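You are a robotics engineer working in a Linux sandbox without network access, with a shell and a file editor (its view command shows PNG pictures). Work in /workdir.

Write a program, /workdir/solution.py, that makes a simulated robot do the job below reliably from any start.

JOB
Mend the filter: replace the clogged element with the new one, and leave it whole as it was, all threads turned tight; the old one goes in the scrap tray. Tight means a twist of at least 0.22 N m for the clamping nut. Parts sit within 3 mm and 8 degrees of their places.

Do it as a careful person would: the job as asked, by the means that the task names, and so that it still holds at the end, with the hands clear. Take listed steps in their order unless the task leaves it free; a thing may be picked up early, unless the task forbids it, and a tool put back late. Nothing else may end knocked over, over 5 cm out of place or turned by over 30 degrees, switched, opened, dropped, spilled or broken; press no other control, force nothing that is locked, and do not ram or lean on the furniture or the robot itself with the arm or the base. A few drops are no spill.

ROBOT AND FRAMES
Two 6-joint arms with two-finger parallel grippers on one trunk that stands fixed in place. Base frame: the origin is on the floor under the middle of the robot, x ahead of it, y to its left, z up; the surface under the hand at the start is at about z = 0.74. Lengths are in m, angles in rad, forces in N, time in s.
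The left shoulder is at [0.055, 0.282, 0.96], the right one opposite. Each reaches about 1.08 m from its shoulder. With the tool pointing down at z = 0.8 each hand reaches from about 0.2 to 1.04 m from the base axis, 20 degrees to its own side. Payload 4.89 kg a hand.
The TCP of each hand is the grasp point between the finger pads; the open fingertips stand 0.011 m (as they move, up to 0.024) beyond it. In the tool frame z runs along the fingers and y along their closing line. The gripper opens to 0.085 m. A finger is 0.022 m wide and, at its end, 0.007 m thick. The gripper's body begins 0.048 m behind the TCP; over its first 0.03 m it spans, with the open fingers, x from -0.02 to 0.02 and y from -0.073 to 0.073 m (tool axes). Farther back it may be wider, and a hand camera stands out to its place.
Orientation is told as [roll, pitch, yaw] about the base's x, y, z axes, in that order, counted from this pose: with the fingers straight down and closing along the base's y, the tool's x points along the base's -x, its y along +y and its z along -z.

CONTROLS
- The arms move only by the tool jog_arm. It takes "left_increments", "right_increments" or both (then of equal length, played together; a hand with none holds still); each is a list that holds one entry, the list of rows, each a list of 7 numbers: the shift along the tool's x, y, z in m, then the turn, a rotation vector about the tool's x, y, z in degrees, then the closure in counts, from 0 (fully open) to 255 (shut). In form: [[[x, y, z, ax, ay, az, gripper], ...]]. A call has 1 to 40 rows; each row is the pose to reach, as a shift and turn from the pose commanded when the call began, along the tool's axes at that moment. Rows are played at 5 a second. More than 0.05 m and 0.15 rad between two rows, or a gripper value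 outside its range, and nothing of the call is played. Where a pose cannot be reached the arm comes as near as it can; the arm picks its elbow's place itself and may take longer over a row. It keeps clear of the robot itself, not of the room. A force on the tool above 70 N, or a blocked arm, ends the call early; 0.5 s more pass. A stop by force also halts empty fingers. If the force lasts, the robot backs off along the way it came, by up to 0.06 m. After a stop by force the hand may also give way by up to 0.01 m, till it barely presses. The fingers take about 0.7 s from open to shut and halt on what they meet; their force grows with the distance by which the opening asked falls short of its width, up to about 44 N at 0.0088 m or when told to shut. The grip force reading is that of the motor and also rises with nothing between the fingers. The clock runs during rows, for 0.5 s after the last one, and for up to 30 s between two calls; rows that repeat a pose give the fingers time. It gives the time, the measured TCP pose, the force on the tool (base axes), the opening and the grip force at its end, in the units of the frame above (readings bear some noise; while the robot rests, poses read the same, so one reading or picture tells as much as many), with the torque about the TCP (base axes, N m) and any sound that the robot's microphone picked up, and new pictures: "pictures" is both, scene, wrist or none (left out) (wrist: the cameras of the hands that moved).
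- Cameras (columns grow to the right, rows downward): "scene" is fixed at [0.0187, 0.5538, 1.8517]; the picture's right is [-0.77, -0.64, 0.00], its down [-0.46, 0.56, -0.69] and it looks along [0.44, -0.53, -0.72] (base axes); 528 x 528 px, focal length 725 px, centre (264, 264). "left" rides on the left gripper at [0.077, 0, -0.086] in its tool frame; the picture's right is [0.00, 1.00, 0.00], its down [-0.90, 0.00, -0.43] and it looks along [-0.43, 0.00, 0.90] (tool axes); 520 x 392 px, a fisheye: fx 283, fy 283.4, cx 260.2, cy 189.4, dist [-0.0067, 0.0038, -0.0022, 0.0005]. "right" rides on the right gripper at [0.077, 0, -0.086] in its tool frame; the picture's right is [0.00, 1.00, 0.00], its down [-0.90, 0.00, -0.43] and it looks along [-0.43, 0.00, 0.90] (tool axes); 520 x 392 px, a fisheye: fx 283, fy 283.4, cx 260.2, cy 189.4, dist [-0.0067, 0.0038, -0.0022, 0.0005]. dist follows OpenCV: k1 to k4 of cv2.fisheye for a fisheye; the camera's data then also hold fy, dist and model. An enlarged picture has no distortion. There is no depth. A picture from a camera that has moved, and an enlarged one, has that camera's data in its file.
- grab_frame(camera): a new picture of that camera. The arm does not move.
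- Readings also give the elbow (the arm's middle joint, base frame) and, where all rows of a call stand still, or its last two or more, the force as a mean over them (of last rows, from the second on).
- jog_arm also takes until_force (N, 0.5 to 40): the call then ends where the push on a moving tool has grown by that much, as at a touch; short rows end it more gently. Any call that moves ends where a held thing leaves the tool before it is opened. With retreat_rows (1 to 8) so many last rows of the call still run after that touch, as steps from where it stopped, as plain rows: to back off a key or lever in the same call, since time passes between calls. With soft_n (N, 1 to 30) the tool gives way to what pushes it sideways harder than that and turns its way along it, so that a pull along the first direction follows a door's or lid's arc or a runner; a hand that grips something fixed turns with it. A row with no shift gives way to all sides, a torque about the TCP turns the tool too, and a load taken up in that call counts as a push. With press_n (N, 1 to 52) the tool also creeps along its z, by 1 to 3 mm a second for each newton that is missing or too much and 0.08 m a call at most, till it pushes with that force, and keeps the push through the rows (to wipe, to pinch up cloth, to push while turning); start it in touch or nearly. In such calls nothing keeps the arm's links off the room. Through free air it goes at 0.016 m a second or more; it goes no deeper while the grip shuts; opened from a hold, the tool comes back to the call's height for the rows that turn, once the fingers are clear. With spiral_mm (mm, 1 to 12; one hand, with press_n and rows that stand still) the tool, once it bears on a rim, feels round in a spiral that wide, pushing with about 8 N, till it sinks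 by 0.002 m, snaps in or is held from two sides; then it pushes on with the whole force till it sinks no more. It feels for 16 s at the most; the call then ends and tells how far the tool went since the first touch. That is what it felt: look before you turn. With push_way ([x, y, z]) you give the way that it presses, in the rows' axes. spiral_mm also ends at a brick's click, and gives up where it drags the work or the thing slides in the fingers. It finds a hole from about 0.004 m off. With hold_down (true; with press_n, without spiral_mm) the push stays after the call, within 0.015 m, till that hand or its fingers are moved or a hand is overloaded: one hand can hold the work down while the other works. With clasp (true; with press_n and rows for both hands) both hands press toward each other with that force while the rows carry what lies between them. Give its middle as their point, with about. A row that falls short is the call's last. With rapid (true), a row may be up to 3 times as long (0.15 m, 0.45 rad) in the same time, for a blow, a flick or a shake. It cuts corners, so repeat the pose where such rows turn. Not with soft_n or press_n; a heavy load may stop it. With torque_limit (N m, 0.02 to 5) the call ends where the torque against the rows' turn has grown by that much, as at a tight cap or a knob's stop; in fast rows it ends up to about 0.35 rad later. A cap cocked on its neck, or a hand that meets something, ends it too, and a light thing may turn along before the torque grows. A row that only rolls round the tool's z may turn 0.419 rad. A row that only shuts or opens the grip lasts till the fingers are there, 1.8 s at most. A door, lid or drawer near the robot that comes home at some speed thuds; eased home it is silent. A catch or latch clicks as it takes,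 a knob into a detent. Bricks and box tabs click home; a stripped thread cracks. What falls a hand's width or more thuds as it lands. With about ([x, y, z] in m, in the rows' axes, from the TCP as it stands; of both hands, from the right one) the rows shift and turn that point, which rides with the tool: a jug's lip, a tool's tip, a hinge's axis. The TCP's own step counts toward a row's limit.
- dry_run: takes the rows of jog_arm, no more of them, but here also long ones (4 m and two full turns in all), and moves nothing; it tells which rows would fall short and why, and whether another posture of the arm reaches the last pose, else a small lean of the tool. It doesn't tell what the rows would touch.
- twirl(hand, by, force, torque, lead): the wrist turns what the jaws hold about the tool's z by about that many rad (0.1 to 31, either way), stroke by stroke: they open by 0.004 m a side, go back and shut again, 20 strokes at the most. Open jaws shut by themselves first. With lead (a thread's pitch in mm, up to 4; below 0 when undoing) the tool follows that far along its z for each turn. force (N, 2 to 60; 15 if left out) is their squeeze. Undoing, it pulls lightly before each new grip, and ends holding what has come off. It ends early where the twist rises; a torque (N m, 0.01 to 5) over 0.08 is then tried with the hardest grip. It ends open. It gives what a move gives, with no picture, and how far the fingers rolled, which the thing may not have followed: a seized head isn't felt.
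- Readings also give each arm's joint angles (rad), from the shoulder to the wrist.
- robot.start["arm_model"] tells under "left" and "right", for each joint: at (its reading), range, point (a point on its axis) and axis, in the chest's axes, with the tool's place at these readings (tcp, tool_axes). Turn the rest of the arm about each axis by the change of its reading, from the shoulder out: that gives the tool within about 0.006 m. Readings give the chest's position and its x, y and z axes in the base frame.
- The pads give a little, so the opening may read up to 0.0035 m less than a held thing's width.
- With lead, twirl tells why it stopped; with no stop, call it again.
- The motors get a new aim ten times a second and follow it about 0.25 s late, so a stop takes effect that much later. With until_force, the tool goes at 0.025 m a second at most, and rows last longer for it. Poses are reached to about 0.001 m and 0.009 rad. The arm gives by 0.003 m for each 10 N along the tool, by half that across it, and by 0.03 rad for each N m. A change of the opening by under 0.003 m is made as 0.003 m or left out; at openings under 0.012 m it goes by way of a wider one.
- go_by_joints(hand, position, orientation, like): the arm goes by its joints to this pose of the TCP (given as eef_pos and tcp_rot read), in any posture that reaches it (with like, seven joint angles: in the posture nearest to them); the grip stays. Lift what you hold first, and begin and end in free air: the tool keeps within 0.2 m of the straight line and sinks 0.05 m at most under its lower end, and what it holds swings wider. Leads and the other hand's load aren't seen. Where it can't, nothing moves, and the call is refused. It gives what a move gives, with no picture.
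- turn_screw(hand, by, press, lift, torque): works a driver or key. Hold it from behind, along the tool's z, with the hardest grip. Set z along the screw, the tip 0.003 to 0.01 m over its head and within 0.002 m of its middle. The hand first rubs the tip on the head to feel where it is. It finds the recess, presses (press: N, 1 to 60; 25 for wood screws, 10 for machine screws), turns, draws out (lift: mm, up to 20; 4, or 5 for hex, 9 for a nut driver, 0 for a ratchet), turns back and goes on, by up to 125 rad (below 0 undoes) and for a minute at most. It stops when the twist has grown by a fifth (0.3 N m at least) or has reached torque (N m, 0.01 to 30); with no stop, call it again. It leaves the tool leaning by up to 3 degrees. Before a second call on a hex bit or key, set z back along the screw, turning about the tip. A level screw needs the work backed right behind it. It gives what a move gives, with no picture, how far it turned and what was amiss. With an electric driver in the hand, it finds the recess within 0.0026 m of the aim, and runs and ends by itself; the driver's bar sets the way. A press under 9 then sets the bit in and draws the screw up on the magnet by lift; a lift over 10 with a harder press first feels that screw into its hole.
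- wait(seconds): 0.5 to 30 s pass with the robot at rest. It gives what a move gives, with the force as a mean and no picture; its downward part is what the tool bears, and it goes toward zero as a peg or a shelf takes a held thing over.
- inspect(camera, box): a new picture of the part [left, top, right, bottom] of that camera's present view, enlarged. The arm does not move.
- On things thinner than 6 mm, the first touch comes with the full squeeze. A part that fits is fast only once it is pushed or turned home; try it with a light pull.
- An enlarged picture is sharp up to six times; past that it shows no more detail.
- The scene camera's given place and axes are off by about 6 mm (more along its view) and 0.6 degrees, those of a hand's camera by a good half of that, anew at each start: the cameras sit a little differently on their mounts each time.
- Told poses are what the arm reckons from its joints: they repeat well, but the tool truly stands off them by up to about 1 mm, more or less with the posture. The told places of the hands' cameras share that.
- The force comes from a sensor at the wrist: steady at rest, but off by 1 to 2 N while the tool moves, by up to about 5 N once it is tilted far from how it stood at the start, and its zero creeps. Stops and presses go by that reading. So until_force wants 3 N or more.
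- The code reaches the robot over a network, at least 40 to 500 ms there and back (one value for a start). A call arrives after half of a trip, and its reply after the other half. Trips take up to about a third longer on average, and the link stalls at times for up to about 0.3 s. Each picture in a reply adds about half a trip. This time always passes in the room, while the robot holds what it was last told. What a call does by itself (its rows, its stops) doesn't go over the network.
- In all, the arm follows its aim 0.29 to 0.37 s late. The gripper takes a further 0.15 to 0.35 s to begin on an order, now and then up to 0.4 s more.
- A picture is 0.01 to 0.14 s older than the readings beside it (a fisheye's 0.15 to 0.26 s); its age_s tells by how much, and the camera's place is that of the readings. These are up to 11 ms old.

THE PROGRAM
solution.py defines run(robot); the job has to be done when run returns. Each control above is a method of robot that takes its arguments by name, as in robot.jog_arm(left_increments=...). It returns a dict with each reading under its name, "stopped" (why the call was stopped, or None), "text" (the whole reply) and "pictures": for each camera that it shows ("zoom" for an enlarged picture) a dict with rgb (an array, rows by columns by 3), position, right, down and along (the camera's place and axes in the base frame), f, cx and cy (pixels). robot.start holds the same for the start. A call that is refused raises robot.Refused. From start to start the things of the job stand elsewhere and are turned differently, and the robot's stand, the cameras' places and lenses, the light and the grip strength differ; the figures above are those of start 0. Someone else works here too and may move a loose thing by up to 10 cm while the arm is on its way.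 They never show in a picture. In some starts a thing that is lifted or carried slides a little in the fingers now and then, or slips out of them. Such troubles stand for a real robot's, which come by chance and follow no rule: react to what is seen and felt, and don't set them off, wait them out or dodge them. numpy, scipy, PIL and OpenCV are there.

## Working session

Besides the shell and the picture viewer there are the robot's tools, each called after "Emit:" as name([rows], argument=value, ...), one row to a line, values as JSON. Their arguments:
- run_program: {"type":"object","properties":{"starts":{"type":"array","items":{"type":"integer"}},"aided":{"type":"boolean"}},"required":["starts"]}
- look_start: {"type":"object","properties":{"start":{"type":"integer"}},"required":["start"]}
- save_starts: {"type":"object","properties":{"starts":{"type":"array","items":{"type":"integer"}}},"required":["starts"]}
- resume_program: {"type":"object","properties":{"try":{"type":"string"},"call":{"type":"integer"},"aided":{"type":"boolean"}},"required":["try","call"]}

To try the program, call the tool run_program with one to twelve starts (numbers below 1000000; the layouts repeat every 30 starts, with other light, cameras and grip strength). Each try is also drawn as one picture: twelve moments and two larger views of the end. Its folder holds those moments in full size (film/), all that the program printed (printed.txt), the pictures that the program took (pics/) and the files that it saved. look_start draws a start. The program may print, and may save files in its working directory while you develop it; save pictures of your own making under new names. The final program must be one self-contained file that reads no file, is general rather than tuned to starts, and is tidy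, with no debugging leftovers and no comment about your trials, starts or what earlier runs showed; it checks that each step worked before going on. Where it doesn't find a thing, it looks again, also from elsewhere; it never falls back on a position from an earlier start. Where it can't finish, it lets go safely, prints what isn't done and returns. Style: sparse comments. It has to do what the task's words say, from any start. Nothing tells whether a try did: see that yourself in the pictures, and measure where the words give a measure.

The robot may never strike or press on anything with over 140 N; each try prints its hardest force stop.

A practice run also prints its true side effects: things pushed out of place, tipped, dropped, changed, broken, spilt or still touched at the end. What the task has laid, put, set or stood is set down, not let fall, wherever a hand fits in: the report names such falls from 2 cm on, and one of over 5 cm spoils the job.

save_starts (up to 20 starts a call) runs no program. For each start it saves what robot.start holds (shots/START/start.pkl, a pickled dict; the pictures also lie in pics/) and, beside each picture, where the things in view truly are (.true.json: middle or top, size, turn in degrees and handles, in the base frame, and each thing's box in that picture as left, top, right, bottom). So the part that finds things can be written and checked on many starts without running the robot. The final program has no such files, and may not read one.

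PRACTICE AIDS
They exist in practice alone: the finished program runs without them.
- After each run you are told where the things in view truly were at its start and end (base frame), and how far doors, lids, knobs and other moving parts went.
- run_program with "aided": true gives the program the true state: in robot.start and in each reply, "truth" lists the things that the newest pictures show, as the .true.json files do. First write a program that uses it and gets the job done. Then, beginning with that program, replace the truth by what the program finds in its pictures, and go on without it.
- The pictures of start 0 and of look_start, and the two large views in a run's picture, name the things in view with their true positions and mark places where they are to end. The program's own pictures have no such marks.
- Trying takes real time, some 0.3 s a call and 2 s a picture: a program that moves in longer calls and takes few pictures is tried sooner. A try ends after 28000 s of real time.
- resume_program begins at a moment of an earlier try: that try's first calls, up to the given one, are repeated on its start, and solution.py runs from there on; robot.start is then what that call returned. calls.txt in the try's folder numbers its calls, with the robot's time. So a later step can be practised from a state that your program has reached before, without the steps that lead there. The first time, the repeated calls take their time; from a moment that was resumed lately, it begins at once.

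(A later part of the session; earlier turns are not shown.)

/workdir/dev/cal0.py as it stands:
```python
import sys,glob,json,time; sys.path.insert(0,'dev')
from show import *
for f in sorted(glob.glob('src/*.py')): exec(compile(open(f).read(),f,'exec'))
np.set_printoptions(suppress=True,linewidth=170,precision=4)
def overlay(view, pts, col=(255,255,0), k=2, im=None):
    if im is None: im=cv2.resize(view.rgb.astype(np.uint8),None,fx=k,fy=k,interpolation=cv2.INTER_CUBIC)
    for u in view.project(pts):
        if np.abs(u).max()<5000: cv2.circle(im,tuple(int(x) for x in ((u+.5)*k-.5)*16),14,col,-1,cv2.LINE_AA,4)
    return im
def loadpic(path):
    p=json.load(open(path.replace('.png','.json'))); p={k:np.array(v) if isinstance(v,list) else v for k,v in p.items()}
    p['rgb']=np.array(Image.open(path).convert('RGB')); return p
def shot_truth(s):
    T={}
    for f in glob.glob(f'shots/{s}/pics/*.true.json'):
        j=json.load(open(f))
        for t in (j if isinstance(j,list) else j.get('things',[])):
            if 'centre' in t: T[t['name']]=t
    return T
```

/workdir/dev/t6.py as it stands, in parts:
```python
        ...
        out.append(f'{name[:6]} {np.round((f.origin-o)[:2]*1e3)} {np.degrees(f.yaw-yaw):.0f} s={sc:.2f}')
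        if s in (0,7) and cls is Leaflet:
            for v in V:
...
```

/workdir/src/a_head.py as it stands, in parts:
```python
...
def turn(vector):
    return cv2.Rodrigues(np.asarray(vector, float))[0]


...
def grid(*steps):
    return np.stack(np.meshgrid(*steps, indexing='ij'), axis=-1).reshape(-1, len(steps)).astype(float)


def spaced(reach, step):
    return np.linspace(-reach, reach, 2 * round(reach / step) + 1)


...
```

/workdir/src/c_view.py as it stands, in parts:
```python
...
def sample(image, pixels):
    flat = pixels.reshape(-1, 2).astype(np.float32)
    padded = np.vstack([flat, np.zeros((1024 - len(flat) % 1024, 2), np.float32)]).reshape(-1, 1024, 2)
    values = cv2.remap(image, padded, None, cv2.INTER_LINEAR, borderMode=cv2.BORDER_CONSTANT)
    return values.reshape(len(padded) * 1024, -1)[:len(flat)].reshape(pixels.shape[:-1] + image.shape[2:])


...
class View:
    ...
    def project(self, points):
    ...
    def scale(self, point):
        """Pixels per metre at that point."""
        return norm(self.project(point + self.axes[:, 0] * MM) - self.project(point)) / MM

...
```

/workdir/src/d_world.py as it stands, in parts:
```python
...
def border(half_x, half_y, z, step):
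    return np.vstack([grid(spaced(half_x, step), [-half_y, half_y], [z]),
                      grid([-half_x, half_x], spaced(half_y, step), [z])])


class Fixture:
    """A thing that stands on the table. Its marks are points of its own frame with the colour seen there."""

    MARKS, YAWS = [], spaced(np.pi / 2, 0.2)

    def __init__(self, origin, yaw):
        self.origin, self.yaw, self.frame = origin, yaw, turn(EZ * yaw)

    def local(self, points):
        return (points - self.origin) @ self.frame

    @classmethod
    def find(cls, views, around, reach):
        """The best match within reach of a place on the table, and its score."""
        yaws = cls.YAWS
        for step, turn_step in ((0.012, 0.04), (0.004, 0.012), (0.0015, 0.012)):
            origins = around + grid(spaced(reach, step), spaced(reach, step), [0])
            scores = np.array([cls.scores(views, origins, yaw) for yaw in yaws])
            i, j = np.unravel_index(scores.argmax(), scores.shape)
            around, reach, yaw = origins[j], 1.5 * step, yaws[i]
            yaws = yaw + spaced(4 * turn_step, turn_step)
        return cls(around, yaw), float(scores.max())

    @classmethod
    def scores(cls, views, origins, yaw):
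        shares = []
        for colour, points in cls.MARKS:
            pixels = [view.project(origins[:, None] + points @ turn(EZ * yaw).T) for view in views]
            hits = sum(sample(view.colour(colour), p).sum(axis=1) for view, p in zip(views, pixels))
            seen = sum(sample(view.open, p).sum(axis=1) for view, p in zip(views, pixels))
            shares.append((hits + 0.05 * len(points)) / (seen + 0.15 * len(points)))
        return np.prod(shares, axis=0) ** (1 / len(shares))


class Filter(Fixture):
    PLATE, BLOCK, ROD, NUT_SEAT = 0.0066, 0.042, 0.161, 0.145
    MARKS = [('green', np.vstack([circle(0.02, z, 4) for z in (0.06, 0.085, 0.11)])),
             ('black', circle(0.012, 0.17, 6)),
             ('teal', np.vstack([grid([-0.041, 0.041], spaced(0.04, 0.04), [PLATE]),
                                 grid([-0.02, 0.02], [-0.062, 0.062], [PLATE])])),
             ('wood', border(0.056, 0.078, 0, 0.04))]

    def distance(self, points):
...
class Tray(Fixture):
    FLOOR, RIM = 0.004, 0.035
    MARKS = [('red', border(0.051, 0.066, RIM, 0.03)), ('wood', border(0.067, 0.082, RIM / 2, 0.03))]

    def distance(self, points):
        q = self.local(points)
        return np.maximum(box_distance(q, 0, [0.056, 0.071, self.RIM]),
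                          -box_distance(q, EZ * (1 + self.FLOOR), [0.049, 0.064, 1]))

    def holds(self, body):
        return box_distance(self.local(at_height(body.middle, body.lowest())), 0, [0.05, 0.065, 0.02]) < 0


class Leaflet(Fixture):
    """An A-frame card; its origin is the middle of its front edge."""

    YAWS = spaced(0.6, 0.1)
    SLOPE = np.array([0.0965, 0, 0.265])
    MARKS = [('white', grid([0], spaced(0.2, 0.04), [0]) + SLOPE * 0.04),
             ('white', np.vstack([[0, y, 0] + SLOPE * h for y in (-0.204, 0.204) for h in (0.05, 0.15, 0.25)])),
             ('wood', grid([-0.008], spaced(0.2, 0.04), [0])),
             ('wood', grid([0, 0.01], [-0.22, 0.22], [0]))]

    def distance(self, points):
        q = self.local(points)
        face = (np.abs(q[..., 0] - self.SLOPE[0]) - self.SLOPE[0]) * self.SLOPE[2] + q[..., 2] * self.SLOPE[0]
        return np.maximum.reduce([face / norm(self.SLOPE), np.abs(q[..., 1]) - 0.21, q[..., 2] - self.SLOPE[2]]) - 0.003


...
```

View /workdir/dev/m.png

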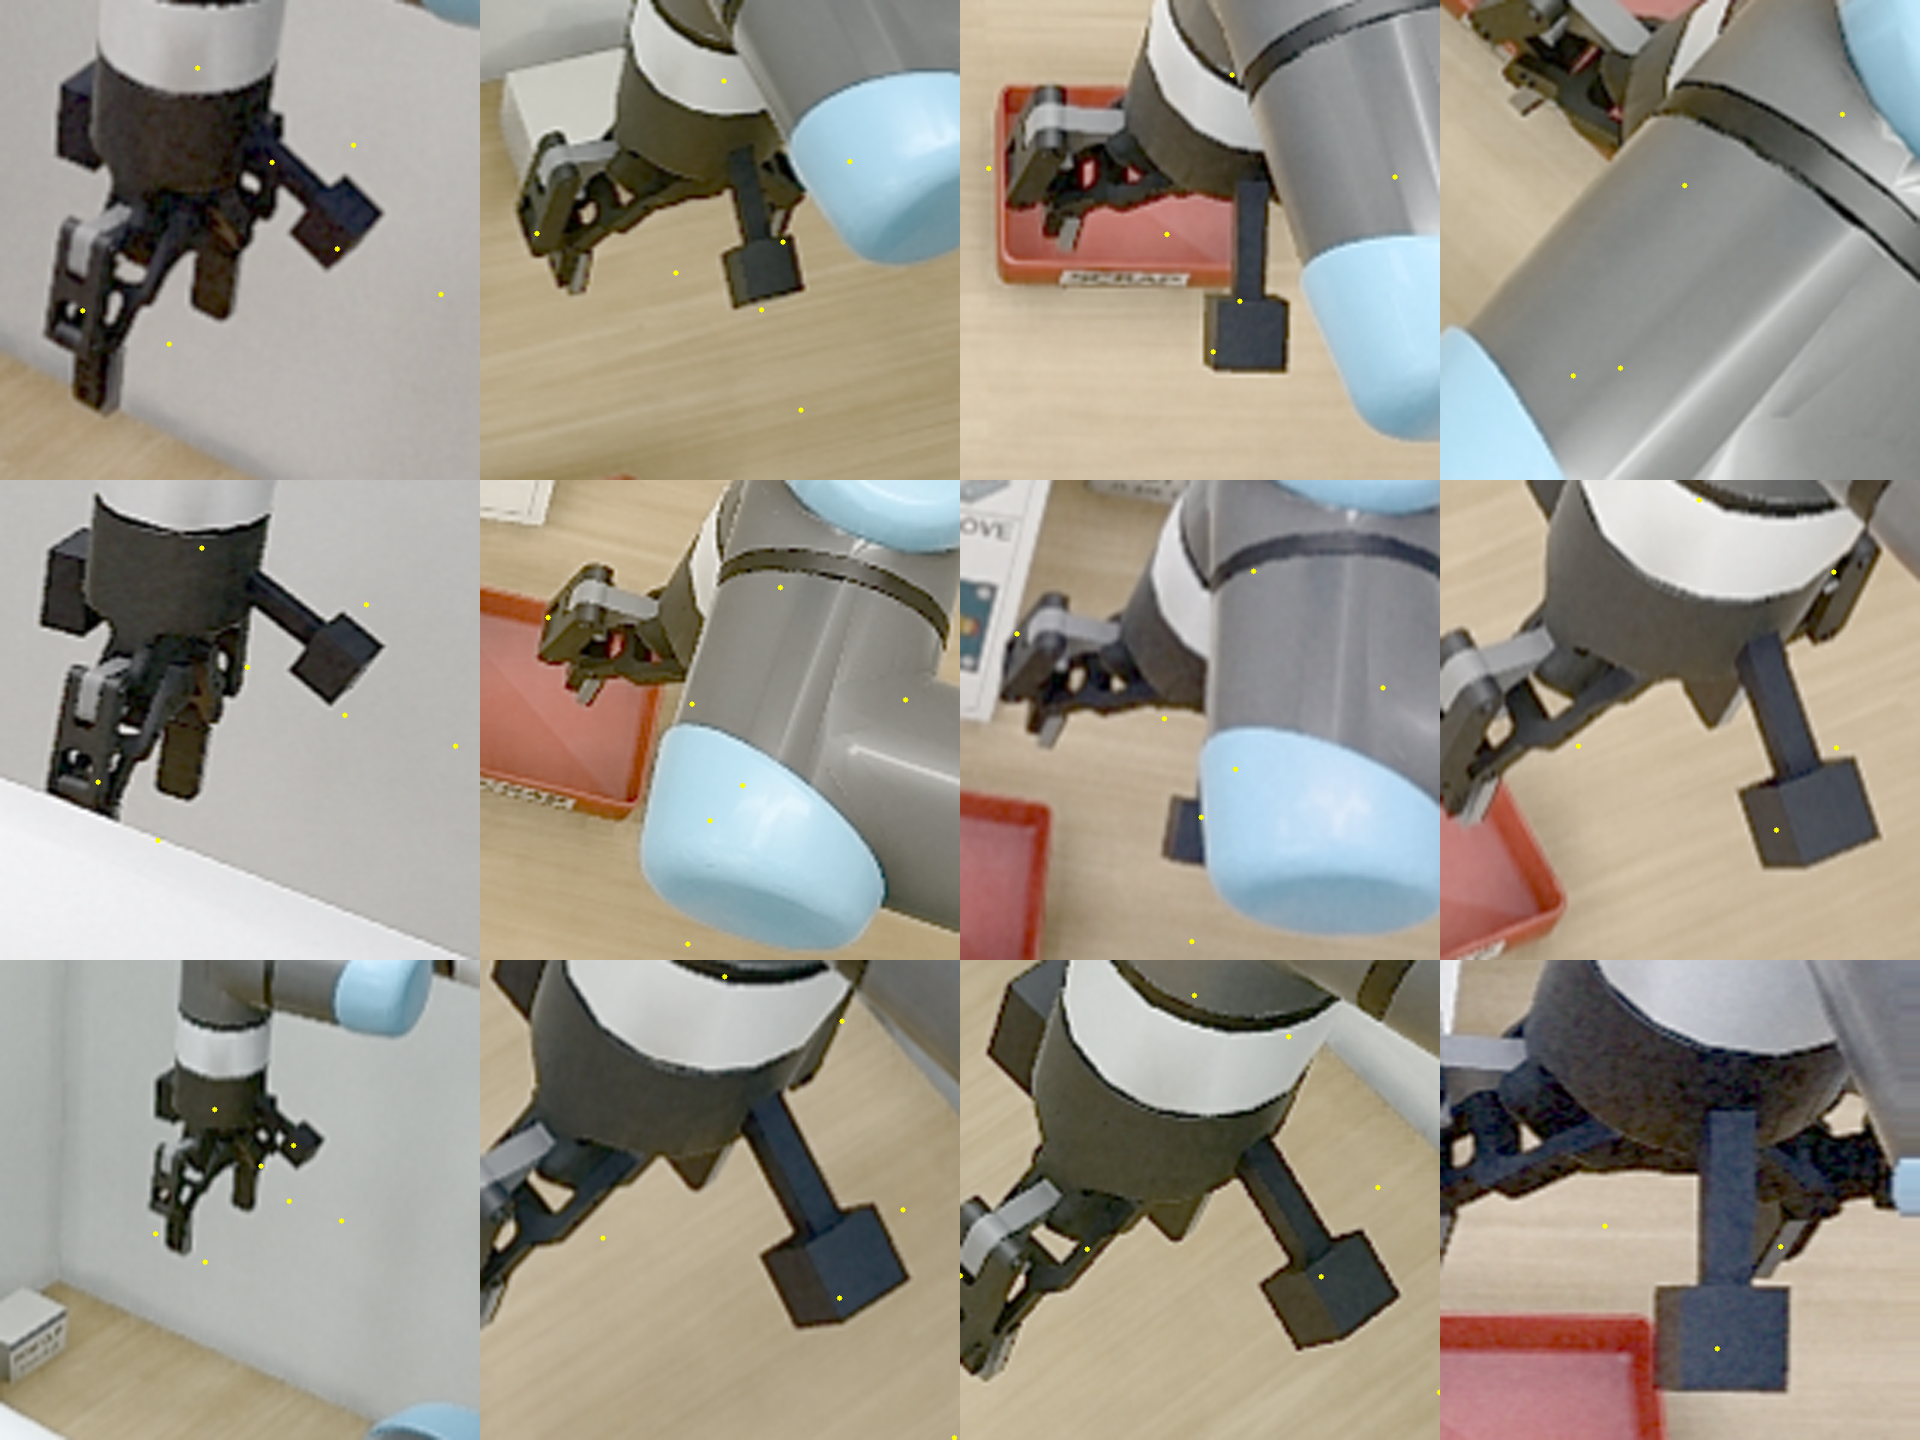

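```bash
cd /workdir; python3 - <<'E'
s=open('src/d_world.py').read()
s=s.replace("""np.vstack([[0, y, 0] + SLOPE * h for y in (-0.204, 0.204) for h in (0.05, 0.15, 0.25)])""","""grid([-0.204, 0.204], [0.05, 0.15, 0.25]) @ [EY, SLOPE]""")
open('src/d_world.py','w').write(s)
E
python3 dev/t6.py
```

```text
0 | filter [3. 3.] 0 s=0.86 | scrap  [1. 0.] 0 s=0.85 | leafle ? 0.89 | 1.7s
1 | filter [-0.  1.] 2 s=0.79 | scrap  [-2.  6.] -1 s=0.67 | leafle [-4.  2.] 1 s=0.87 | 1.6s
2 | filter [-1. -1.] -3 s=0.76 | scrap  [-1. -5.] -1 s=0.73 | leafle ? 0.82 | 1.2s
3 | filter [-4. -7.] -1 s=0.76 | scrap  ? 0.67 | leafle ? 0.90 | 1.6s
4 | filter [-0.  2.] 26 s=0.72 | scrap  [  3. -54.] -1 s=0.63 | leafle [ 2. -2.] 1 s=0.88 | 1.8s
5 | filter [ 2. -0.] 0 s=0.80 | scrap  [17. 17.] -88 s=0.66 | leafle ? 0.90 | 1.8s
6 | filter [0. 2.] -0 s=0.82 | scrap  [5. 4.] 0 s=0.73 | leafle ? 0.92 | 1.7s
7 | filter [2. 1.] 2 s=0.80 | scrap  ? 0.71 | leafle ? 0.90 | 1.7s
8 | filter [2. 2.] 0 s=0.77 | scrap  ? 0.68 | leafle ? 0.93 | 1.7s
9 | filter [4. 6.] 0 s=0.75 | scrap  [ 10. -13.] 9 s=0.55 | leafle ? 0.78 | 1.7s
10 | filter [ 1. -1.] -2 s=0.82 | scrap  [-1.  1.] 1 s=0.83 | leafle [-1.  0.] -1 s=0.88 | 1.6s
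11 | filter [-4. -1.] -2 s=0.85 | scrap  ? 0.72 | leafle ? 0.92 | 1.6s
12 | filter [-3.  1.] 2 s=0.85 | scrap  [-2. 10.] -0 s=0.71 | leafle ? 0.89 | 1.6s
13 | filter [-0.  1.] -1 s=0.80 | scrap  [-2.  4.] 0 s=0.82 | leafle ? 0.91 | 1.6s
14 | filter [-0.  2.] -3 s=0.83 | scrap  [-0.  3.] 1 s=0.89 | leafle [-3. -0.] 1 s=0.89 | 1.5s
15 | filter [-0.  1.] -0 s=0.82 | scrap  [1. 6.] 1 s=0.78 | leafle ? 0.86 | 1.6s
16 | filter [ -2. -11.] 3 s=0.74 | scrap  ? 0.71 | leafle ? 0.70 | 1.5s
17 | filter [-2. -2.] -0 s=0.84 | scrap  [-2. -2.] 4 s=0.77 | leafle [ 0. -9.] 2 s=0.90 | 1.5s
18 | filter [-3. -4.] -1 s=0.83 | scrap  [15. 12.] -89 s=0.69 | leafle ? 0.90 | 1.6s
19 | filter [4. 4.] -1 s=0.79 | scrap  [3. 4.] 1 s=0.77 | leafle ? 0.91 | 1.6s
20 | filter [-3.  2.] 2 s=0.81 | scrap  [-0.  6.] 2 s=0.67 | leafle [-2. -3.] 0 s=0.87 | 1.6s
21 | filter [-1.  2.] 4 s=0.82 | scrap  [ 0. -2.] -0 s=0.74 | leafle ? 0.86 | 1.6s
22 | filter [-1.  4.] 0 s=0.75 | scrap  [1. 1.] 2 s=0.73 | leafle ? 0.89 | 1.6s
23 | filter [-0. -3.] -0 s=0.69 | scrap  [ 3. 14.] 0 s=0.70 | leafle ? 0.89 | 1.6s
24 | filter [-3.  1.] 1 s=0.83 | scrap  [-0. -0.] 0 s=0.87 | leafle [-5.  1.] -1 s=0.91 | 1.6s
25 | filter [-1.  4.] 0 s=0.80 | scrap  [-2.  6.] -1 s=0.80 | leafle ? 0.85 | 1.6s
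26 | filter [4. 2.] 2 s=0.76 | scrap  [ 4. -6.] 2 s=0.71 | leafle ? 0.88 | 1.5s
27 | filter [1. 0.] 2 s=0.81 | scrap  [ 3. -3.] 2 s=0.71 | leafle ? 0.83 | 1.5s
28 | filter [-6. -1.] -32 s=0.69 | scrap  [-0.  3.] 2 s=0.82 | leafle [-3.  5.] -1 s=0.90 | 1.2s
29 | filter [-3. -8.] -25 s=0.66 | scrap  [ 3. -2.] 2 s=0.86 | leafle [ 1. -6.] 1 s=0.88 | 1.1sTraceback (most recent call last):
  File "/workdir/dev/t6.py", line 22, in <module>
    sheet(ims,2,900)
    ~~~~~^^^^^^^^^^^
  File "/workdir/dev/show.py", line 5, in sheet
    hs=max(int(size*a.shape[0]/max(a.shape[:2])) for a in imgs)
ValueError: max() iterable argument is empty
```

```bash
cd /workdir; python3 - <<'E'
s=open('src/d_world.py').read()
a=s.index("    @classmethod\n    def find"); b=s.index("class Filter(")
s=s[:a]+'''    @classmethod
    def find(cls, views, around, reach):
        """The best match within reach of a place on the table, and its score."""
        origin, yaw = around, 0.0
        for step, yaws in ((0.01, cls.YAWS), (0.004, cls.YAWS), (0.0015, None)):
            origins = origin + grid(spaced(reach, step), spaced(reach, step), [0])
            yaws = yaw + spaced(0.08, 0.016) if yaws is None else yaws
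            scores = cls.scores(views, origins, yaws, step)
            i, j = np.unravel_index(scores.argmax(), scores.shape)
            origin, yaw, reach = origins[j], yaws[i], 2.5 * step
        return cls(origin, yaw), float(scores.max())

    @classmethod
    def scores(cls, views, origins, yaws, step):
        product = 1.0
        for colour, points in cls.MARKS:
            sums = np.zeros((len(yaws), len(origins), 2))
            for view in views:
                blur = 0.4 * step * view.scale(origins.mean(axis=0)) + 0.7
                image = cv2.GaussianBlur(np.dstack([view.colour(colour), view.open]), (0, 0), blur)
                for i, yaw in enumerate(yaws):
                    sums[i] += sample(image, view.project(origins[:, None] + points @ turn(EZ * yaw).T)).mean(axis=1)
            product = product * (sums[..., 0] + 0.05) / (sums[..., 1] + 0.15)
        return product ** (1 / len(cls.MARKS))


'''+s[b:]
s=s.replace("spaced(np.pi / 2, 0.2)","spaced(np.pi / 2, 0.13)")
s=s.replace("MARKS = [('red', border(0.051, 0.066, RIM, 0.03)), ('wood', border(0.067, 0.082, RIM / 2, 0.03))]","MARKS = [('red', border(0.05, 0.065, RIM, 0.03)), ('red', border(0.045, 0.06, FLOOR, 0.03)),\n             ('wood', border(0.066, 0.081, RIM / 2, 0.03))]")
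open('src/d_world.py','w').write(s)
E
sed -i 's/s in (0,7)/s in (1,24)/' dev/t6.py; python3 dev/t6.py
```

```text
0 | filter [1. 1.] 0 s=0.83 | scrap  [2. 0.] 0 s=0.81 | leafle ? 0.87 | 2.7s
1 | filter [-1.  1.] 1 s=0.76 | scrap  [-2. -6.] 0 s=0.69 | leafle [-2.  0.] 1 s=0.85 | 3.0s
2 | filter [-1. -1.] -3 s=0.73 | scrap  [-1. -6.] 1 s=0.78 | leafle ? 0.79 | 2.8s
3 | filter [-4. -7.] 0 s=0.73 | scrap  ? 0.67 | leafle ? 0.88 | 3.6s
4 | filter [1. 1.] 1 s=0.79 | scrap  [4. 0.] 1 s=0.67 | leafle [ 3. -1.] -0 s=0.85 | 3.9s
5 | filter [ 2. -0.] 2 s=0.77 | scrap  [4. 1.] 0 s=0.70 | leafle ? 0.88 | 3.4s
6 | filter [1. 3.] -1 s=0.79 | scrap  [5. 4.] 1 s=0.70 | leafle ? 0.89 | 3.6s
7 | filter [ 2. -0.] 1 s=0.77 | scrap  ? 0.70 | leafle ? 0.87 | 3.2s
8 | filter [2. 1.] 0 s=0.73 | scrap  ? 0.63 | leafle ? 0.91 | 3.8s
9 | filter [4. 7.] -1 s=0.73 | scrap  [4. 6.] 0 s=0.57 | leafle ? 0.81 | 4.0s
10 | filter [1. 0.] -2 s=0.80 | scrap  [-1.  3.] 1 s=0.80 | leafle [-0. -3.] 0 s=0.87 | 3.6s
11 | filter [-4. -1.] -1 s=0.80 | scrap  ? 0.70 | leafle ? 0.90 | 3.7s
12 | filter [-1.  1.] 2 s=0.83 | scrap  [4. 6.] 1 s=0.68 | leafle ? 0.86 | 4.2s
13 | filter [1. 1.] -2 s=0.77 | scrap  [-1.  4.] -1 s=0.79 | leafle ? 0.88 | 3.9s
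14 | filter [-1.  3.] 0 s=0.81 | scrap  [1. 3.] 1 s=0.82 | leafle [-4.  1.] 0 s=0.88 | 3.3s
15 | filter [-1.  1.] -1 s=0.80 | scrap  [2. 4.] 1 s=0.75 | leafle ? 0.87 | 3.6s
16 | filter [-2. -9.] 3 s=0.72 | scrap  ? 0.68 | leafle ? 0.76 | 4.2s
17 | filter [-2. -1.] 0 s=0.83 | scrap  [-1. -6.] 2 s=0.78 | leafle [-2. -4.] 1 s=0.89 | 3.9s
18 | filter [-2. -4.] -1 s=0.79 | scrap  [2. 3.] 2 s=0.71 | leafle ? 0.87 | 3.6s
19 | filter [4. 4.] -1 s=0.77 | scrap  [5. 4.] 0 s=0.73 | leafle ? 0.89 | 3.2s
20 | filter [-2.  1.] 1 s=0.79 | scrap  [1. 3.] 1 s=0.64 | leafle [-3. -2.] 0 s=0.85 | 3.6s
21 | filter [-1.  1.] 3 s=0.79 | scrap  [ 1. -3.] 1 s=0.76 | leafle ? 0.83 | 3.9s
22 | filter [-2.  4.] 1 s=0.72 | scrap  [5. 0.] 2 s=0.68 | leafle ? 0.87 | 3.9s
23 | filter [ 1. -3.] -3 s=0.67 | scrap  [5. 3.] 1 s=0.69 | leafle ? 0.85 | 3.9s
24 | filter [-2.  1.] 1 s=0.81 | scrap  [-1.  0.] 2 s=0.83 | leafle [-2. -0.] -0 s=0.89 | 4.0s
25 | filter [-1.  3.] 0 s=0.77 | scrap  [-1.  4.] -1 s=0.75 | leafle ? 0.83 | 3.6s
26 | filter [4. 1.] 1 s=0.73 | scrap  [5. 0.] -2 s=0.68 | leafle ? 0.86 | 3.7s
27 | filter [1. 0.] 1 s=0.78 | scrap  [ 4. -3.] 2 s=0.70 | leafle ? 0.80 | 3.9s
28 | filter [-1.  3.] -1 s=0.76 | scrap  [1. 3.] 1 s=0.77 | leafle [-2.  2.] 0 s=0.88 | 3.5s
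29 | filter [ 1. -7.] 1 s=0.68 | scrap  [ 4. -4.] 0 s=0.78 | leafle [ 2. -4.] 0 s=0.86 | 3.8s
```

View /workdir/dev/m.png

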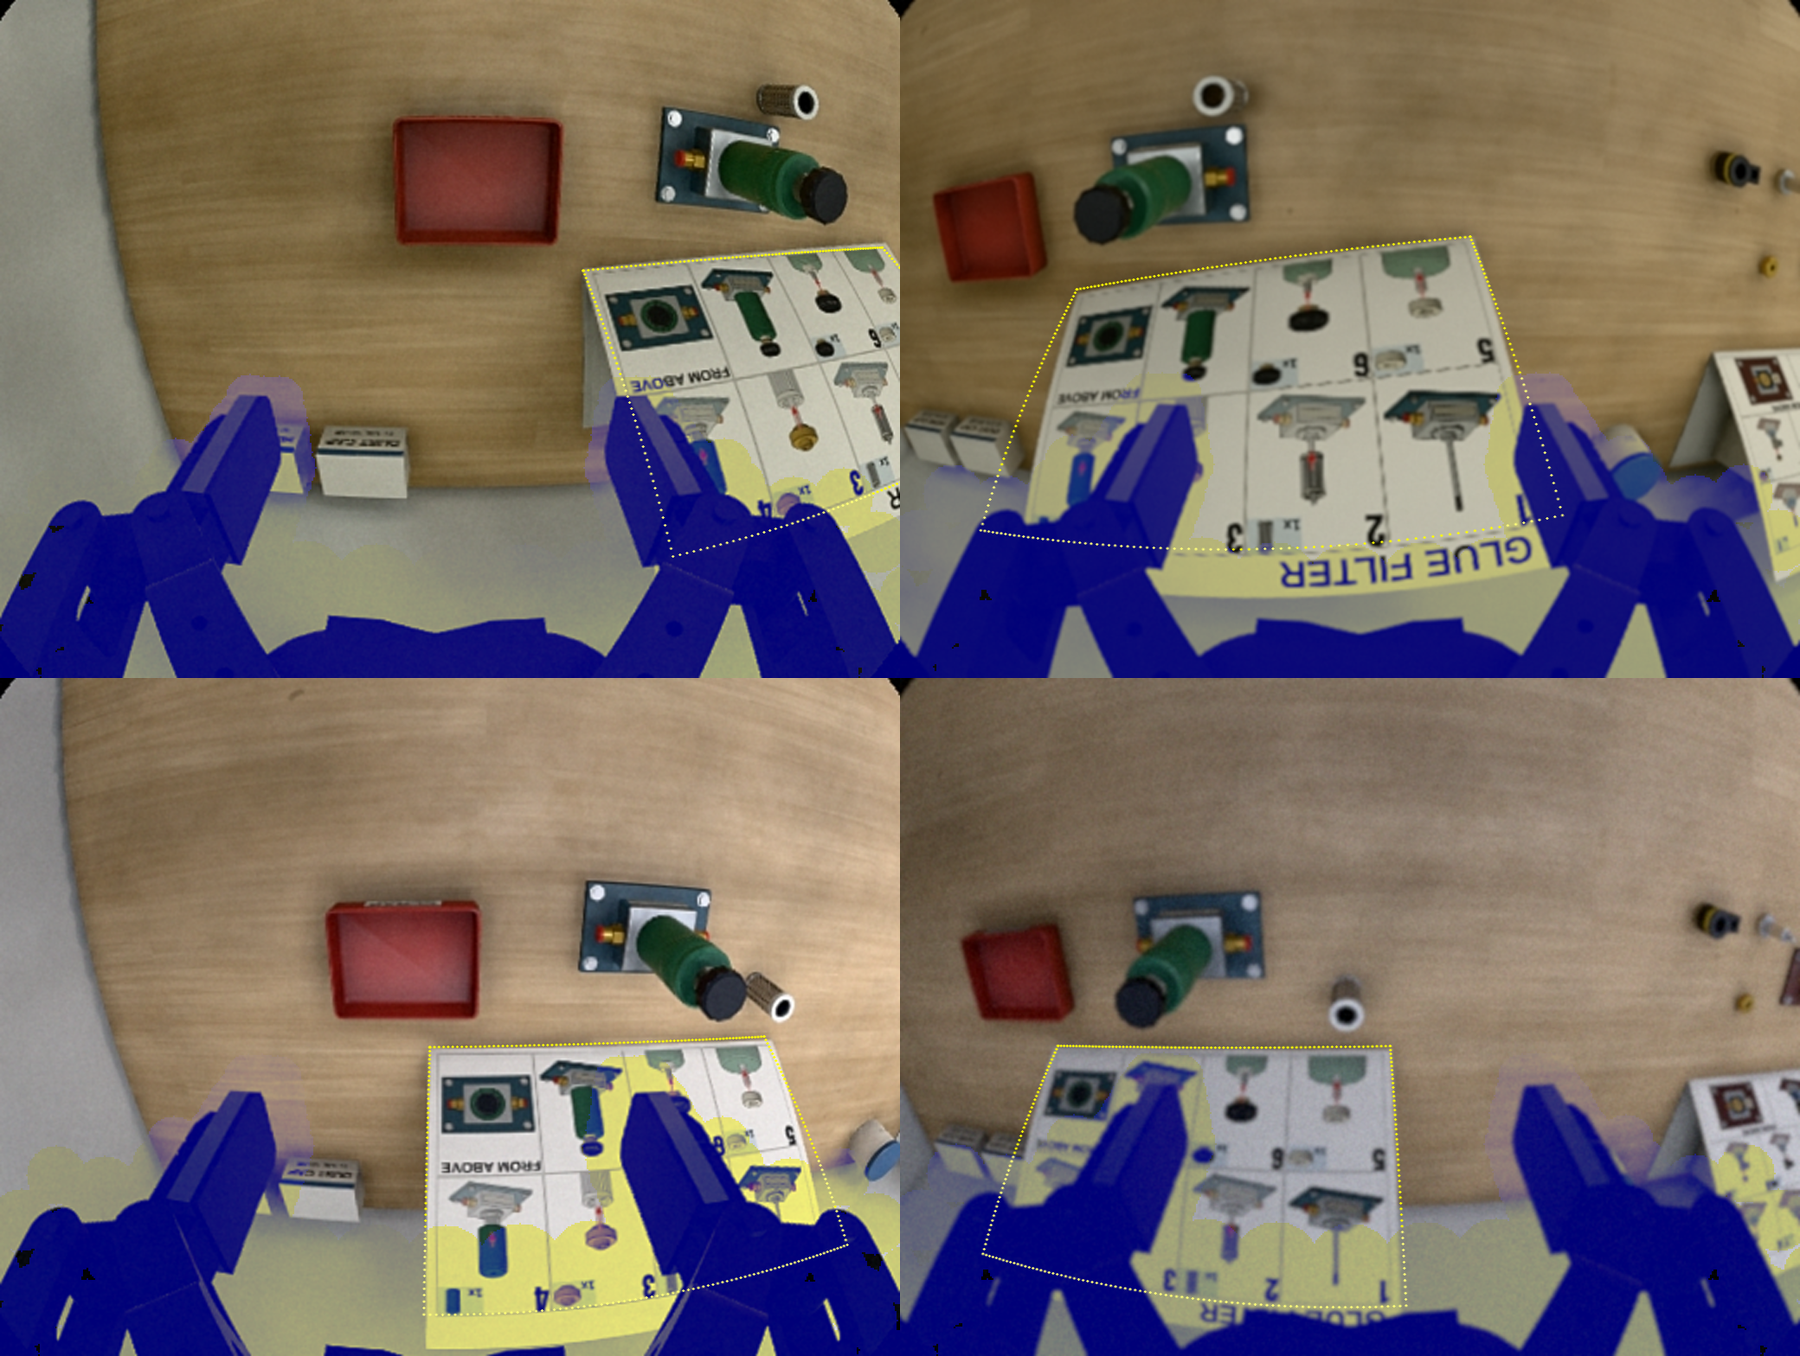

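```bash
cd /workdir; grep -h "twirl" runs/*/log.txt | cut -c1-520 | head -24; grep -n "twirl" dev/e*.py | cut -c1-200
```

```text
twirl t 26.1 r p [0.5946, 0.0404, 0.9125] e [-0.4  0.4  0.5] rot [0.002, 0.0, 2.997] F [0.6, -0.2, -0.2] T [0.05, 0.1, -0.01] w 0.0568 ff 0.0  ['fingers rolled: -3.002', 'strokes: 2']
twirl t 113.4 r p [0.5946, 0.0405, 0.9165] e [-0.4  0.5  4. ] rot [0.002, -0.012, 3.135] F [-0.2, 0.3, -0.6] T [-0.03, -0.03, -0.02] w 0.0553 ff 0.2  ['fingers rolled: -15.708', 'strokes: 6']
twirl t 180.2 r p [0.5948, 0.0405, 0.9204] e [0.  0.  3.7] rot [0.002, -0.005, 3.131] F [-0.3, -0.1, 0.3] T [0.05, -0.02, -0.02] w 0.0553 ff 0.1  ['fingers rolled: -12.566', 'strokes: 5']
twirl t 229.5 r p [0.5944, 0.0404, 0.9273] e [-0.4 -0.1 10.6] rot [0.002, 0.002, 3.128] F [-0.1, 0.4, -0.7] T [-0.04, -0.01, -0.01] w 0.0372 ff 31.3 it has come off its thread and is still held ['fingers rolled: -9.425', 'strokes: 4', 'stopped: it has come off its thread and is still held']
twirl t 509.9 r p [0.5949, 0.0403, 0.9609] e [0.  0.  0.1] rot [0.005, 0.005, -0.002] F [-0.2, 0.6, 0.2] T [-0.08, -0.02, -0.01] w 0.0 ff 25.9 the jaws are shut, and hold nothing ['fingers rolled: 0.0', 'strokes: 0', 'stopped: the jaws are shut, and hold nothing']
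twirl t 576.9 r p [0.5947, 0.0401, 0.9186] e [ 0.  -0.2 -3.6] rot [-0.011, -0.002, -2.088] F [0.0, 0.5, 0.1] T [-0.05, -0.01, -0.02] w 0.0553 ff 0.0  ['fingers rolled: 17.802', 'strokes: 7']
twirl t 644.7 r p [0.595, 0.0407, 0.9174] e [ 0.3  0.4 -4.8] rot [0.002, -0.002, -2.082] F [-0.1, 0.5, -0.3] T [-0.07, -0.04, -0.01] w 0.0555 ff 0.1  ['fingers rolled: 15.708', 'strokes: 6']
twirl t 709.5 r p [0.5943, 0.0405, 0.9176] e [-0.4  0.2 -4.6] rot [0.002, -0.007, 2.886] F [-0.4, 0.5, -0.3] T [-0.08, -0.07, -0.02] w 0.0555 ff 0.0 the twist at the wrist rose to the torque asked for ['fingers rolled: 7.348', 'strokes: 7', 'stopped: the twist at the wrist rose to the torque asked for']
twirl t 576.6 r p [0.595, 0.0401, 0.9188] e [ 0.3 -0.2 -3.4] rot [-0.011, -0.002, -1.286] F [0.1, 0.1, -0.2] T [0.0, 0.02, -0.01] w 0.0553 ff 0.0  ['fingers rolled: 17.0', 'strokes: 7']
twirl t 644.5 r p [0.5951, 0.04, 0.9118] e [-0.1 -0.2 -2.2] rot [-0.009, 0.016, -0.579] F [0.2, 0.2, 0.6] T [-0.02, 0.01, -0.01] w 0.0553 ff 0.0  ['fingers rolled: 14.992', 'strokes: 6']
twirl t 687.6 r p [0.5946, 0.04, 0.9118] e [-0.6 -0.2 -0.7] rot [0.006, 0.012, 0.565] F [-0.4, 0.0, 0.3] T [0.01, -0.07, -0.01] w 0.0553 ff 0.1 the twist at the wrist rose to the torque asked for ['fingers rolled: 5.55', 'strokes: 5', 'stopped: the twist at the wrist rose to the torque asked for']
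dev/e1.py:14:    R.call('twirl', hand='right', by=-3.0, force=30, lead=-1.25)
dev/e10.py:9:    R.call('twirl', hand='right', by=17.0, force=30, lead=1.25, torque=0.4); R.sync()
dev/e10.py:11:    R.call('twirl', hand='right', by=15.0, force=30, lead=1.25, torque=0.4); R.sync()
dev/e10.py:13:    R.call('twirl', hand='right', by=6.5, force=30, lead=1.25, torque=0.4); R.sync()
dev/e2.py:12:    R.call('twirl', hand='right', by=-31.0, force=30, lead=-1.25)
dev/e3.py:5:        r = R.call('twirl', hand='right', by=-31.0, force=30, lead=-1.25)
dev/e9.py:5:        r = R.call('twirl', hand='right', by=31.0, force=30, lead=1.25, torque=0.4)
```

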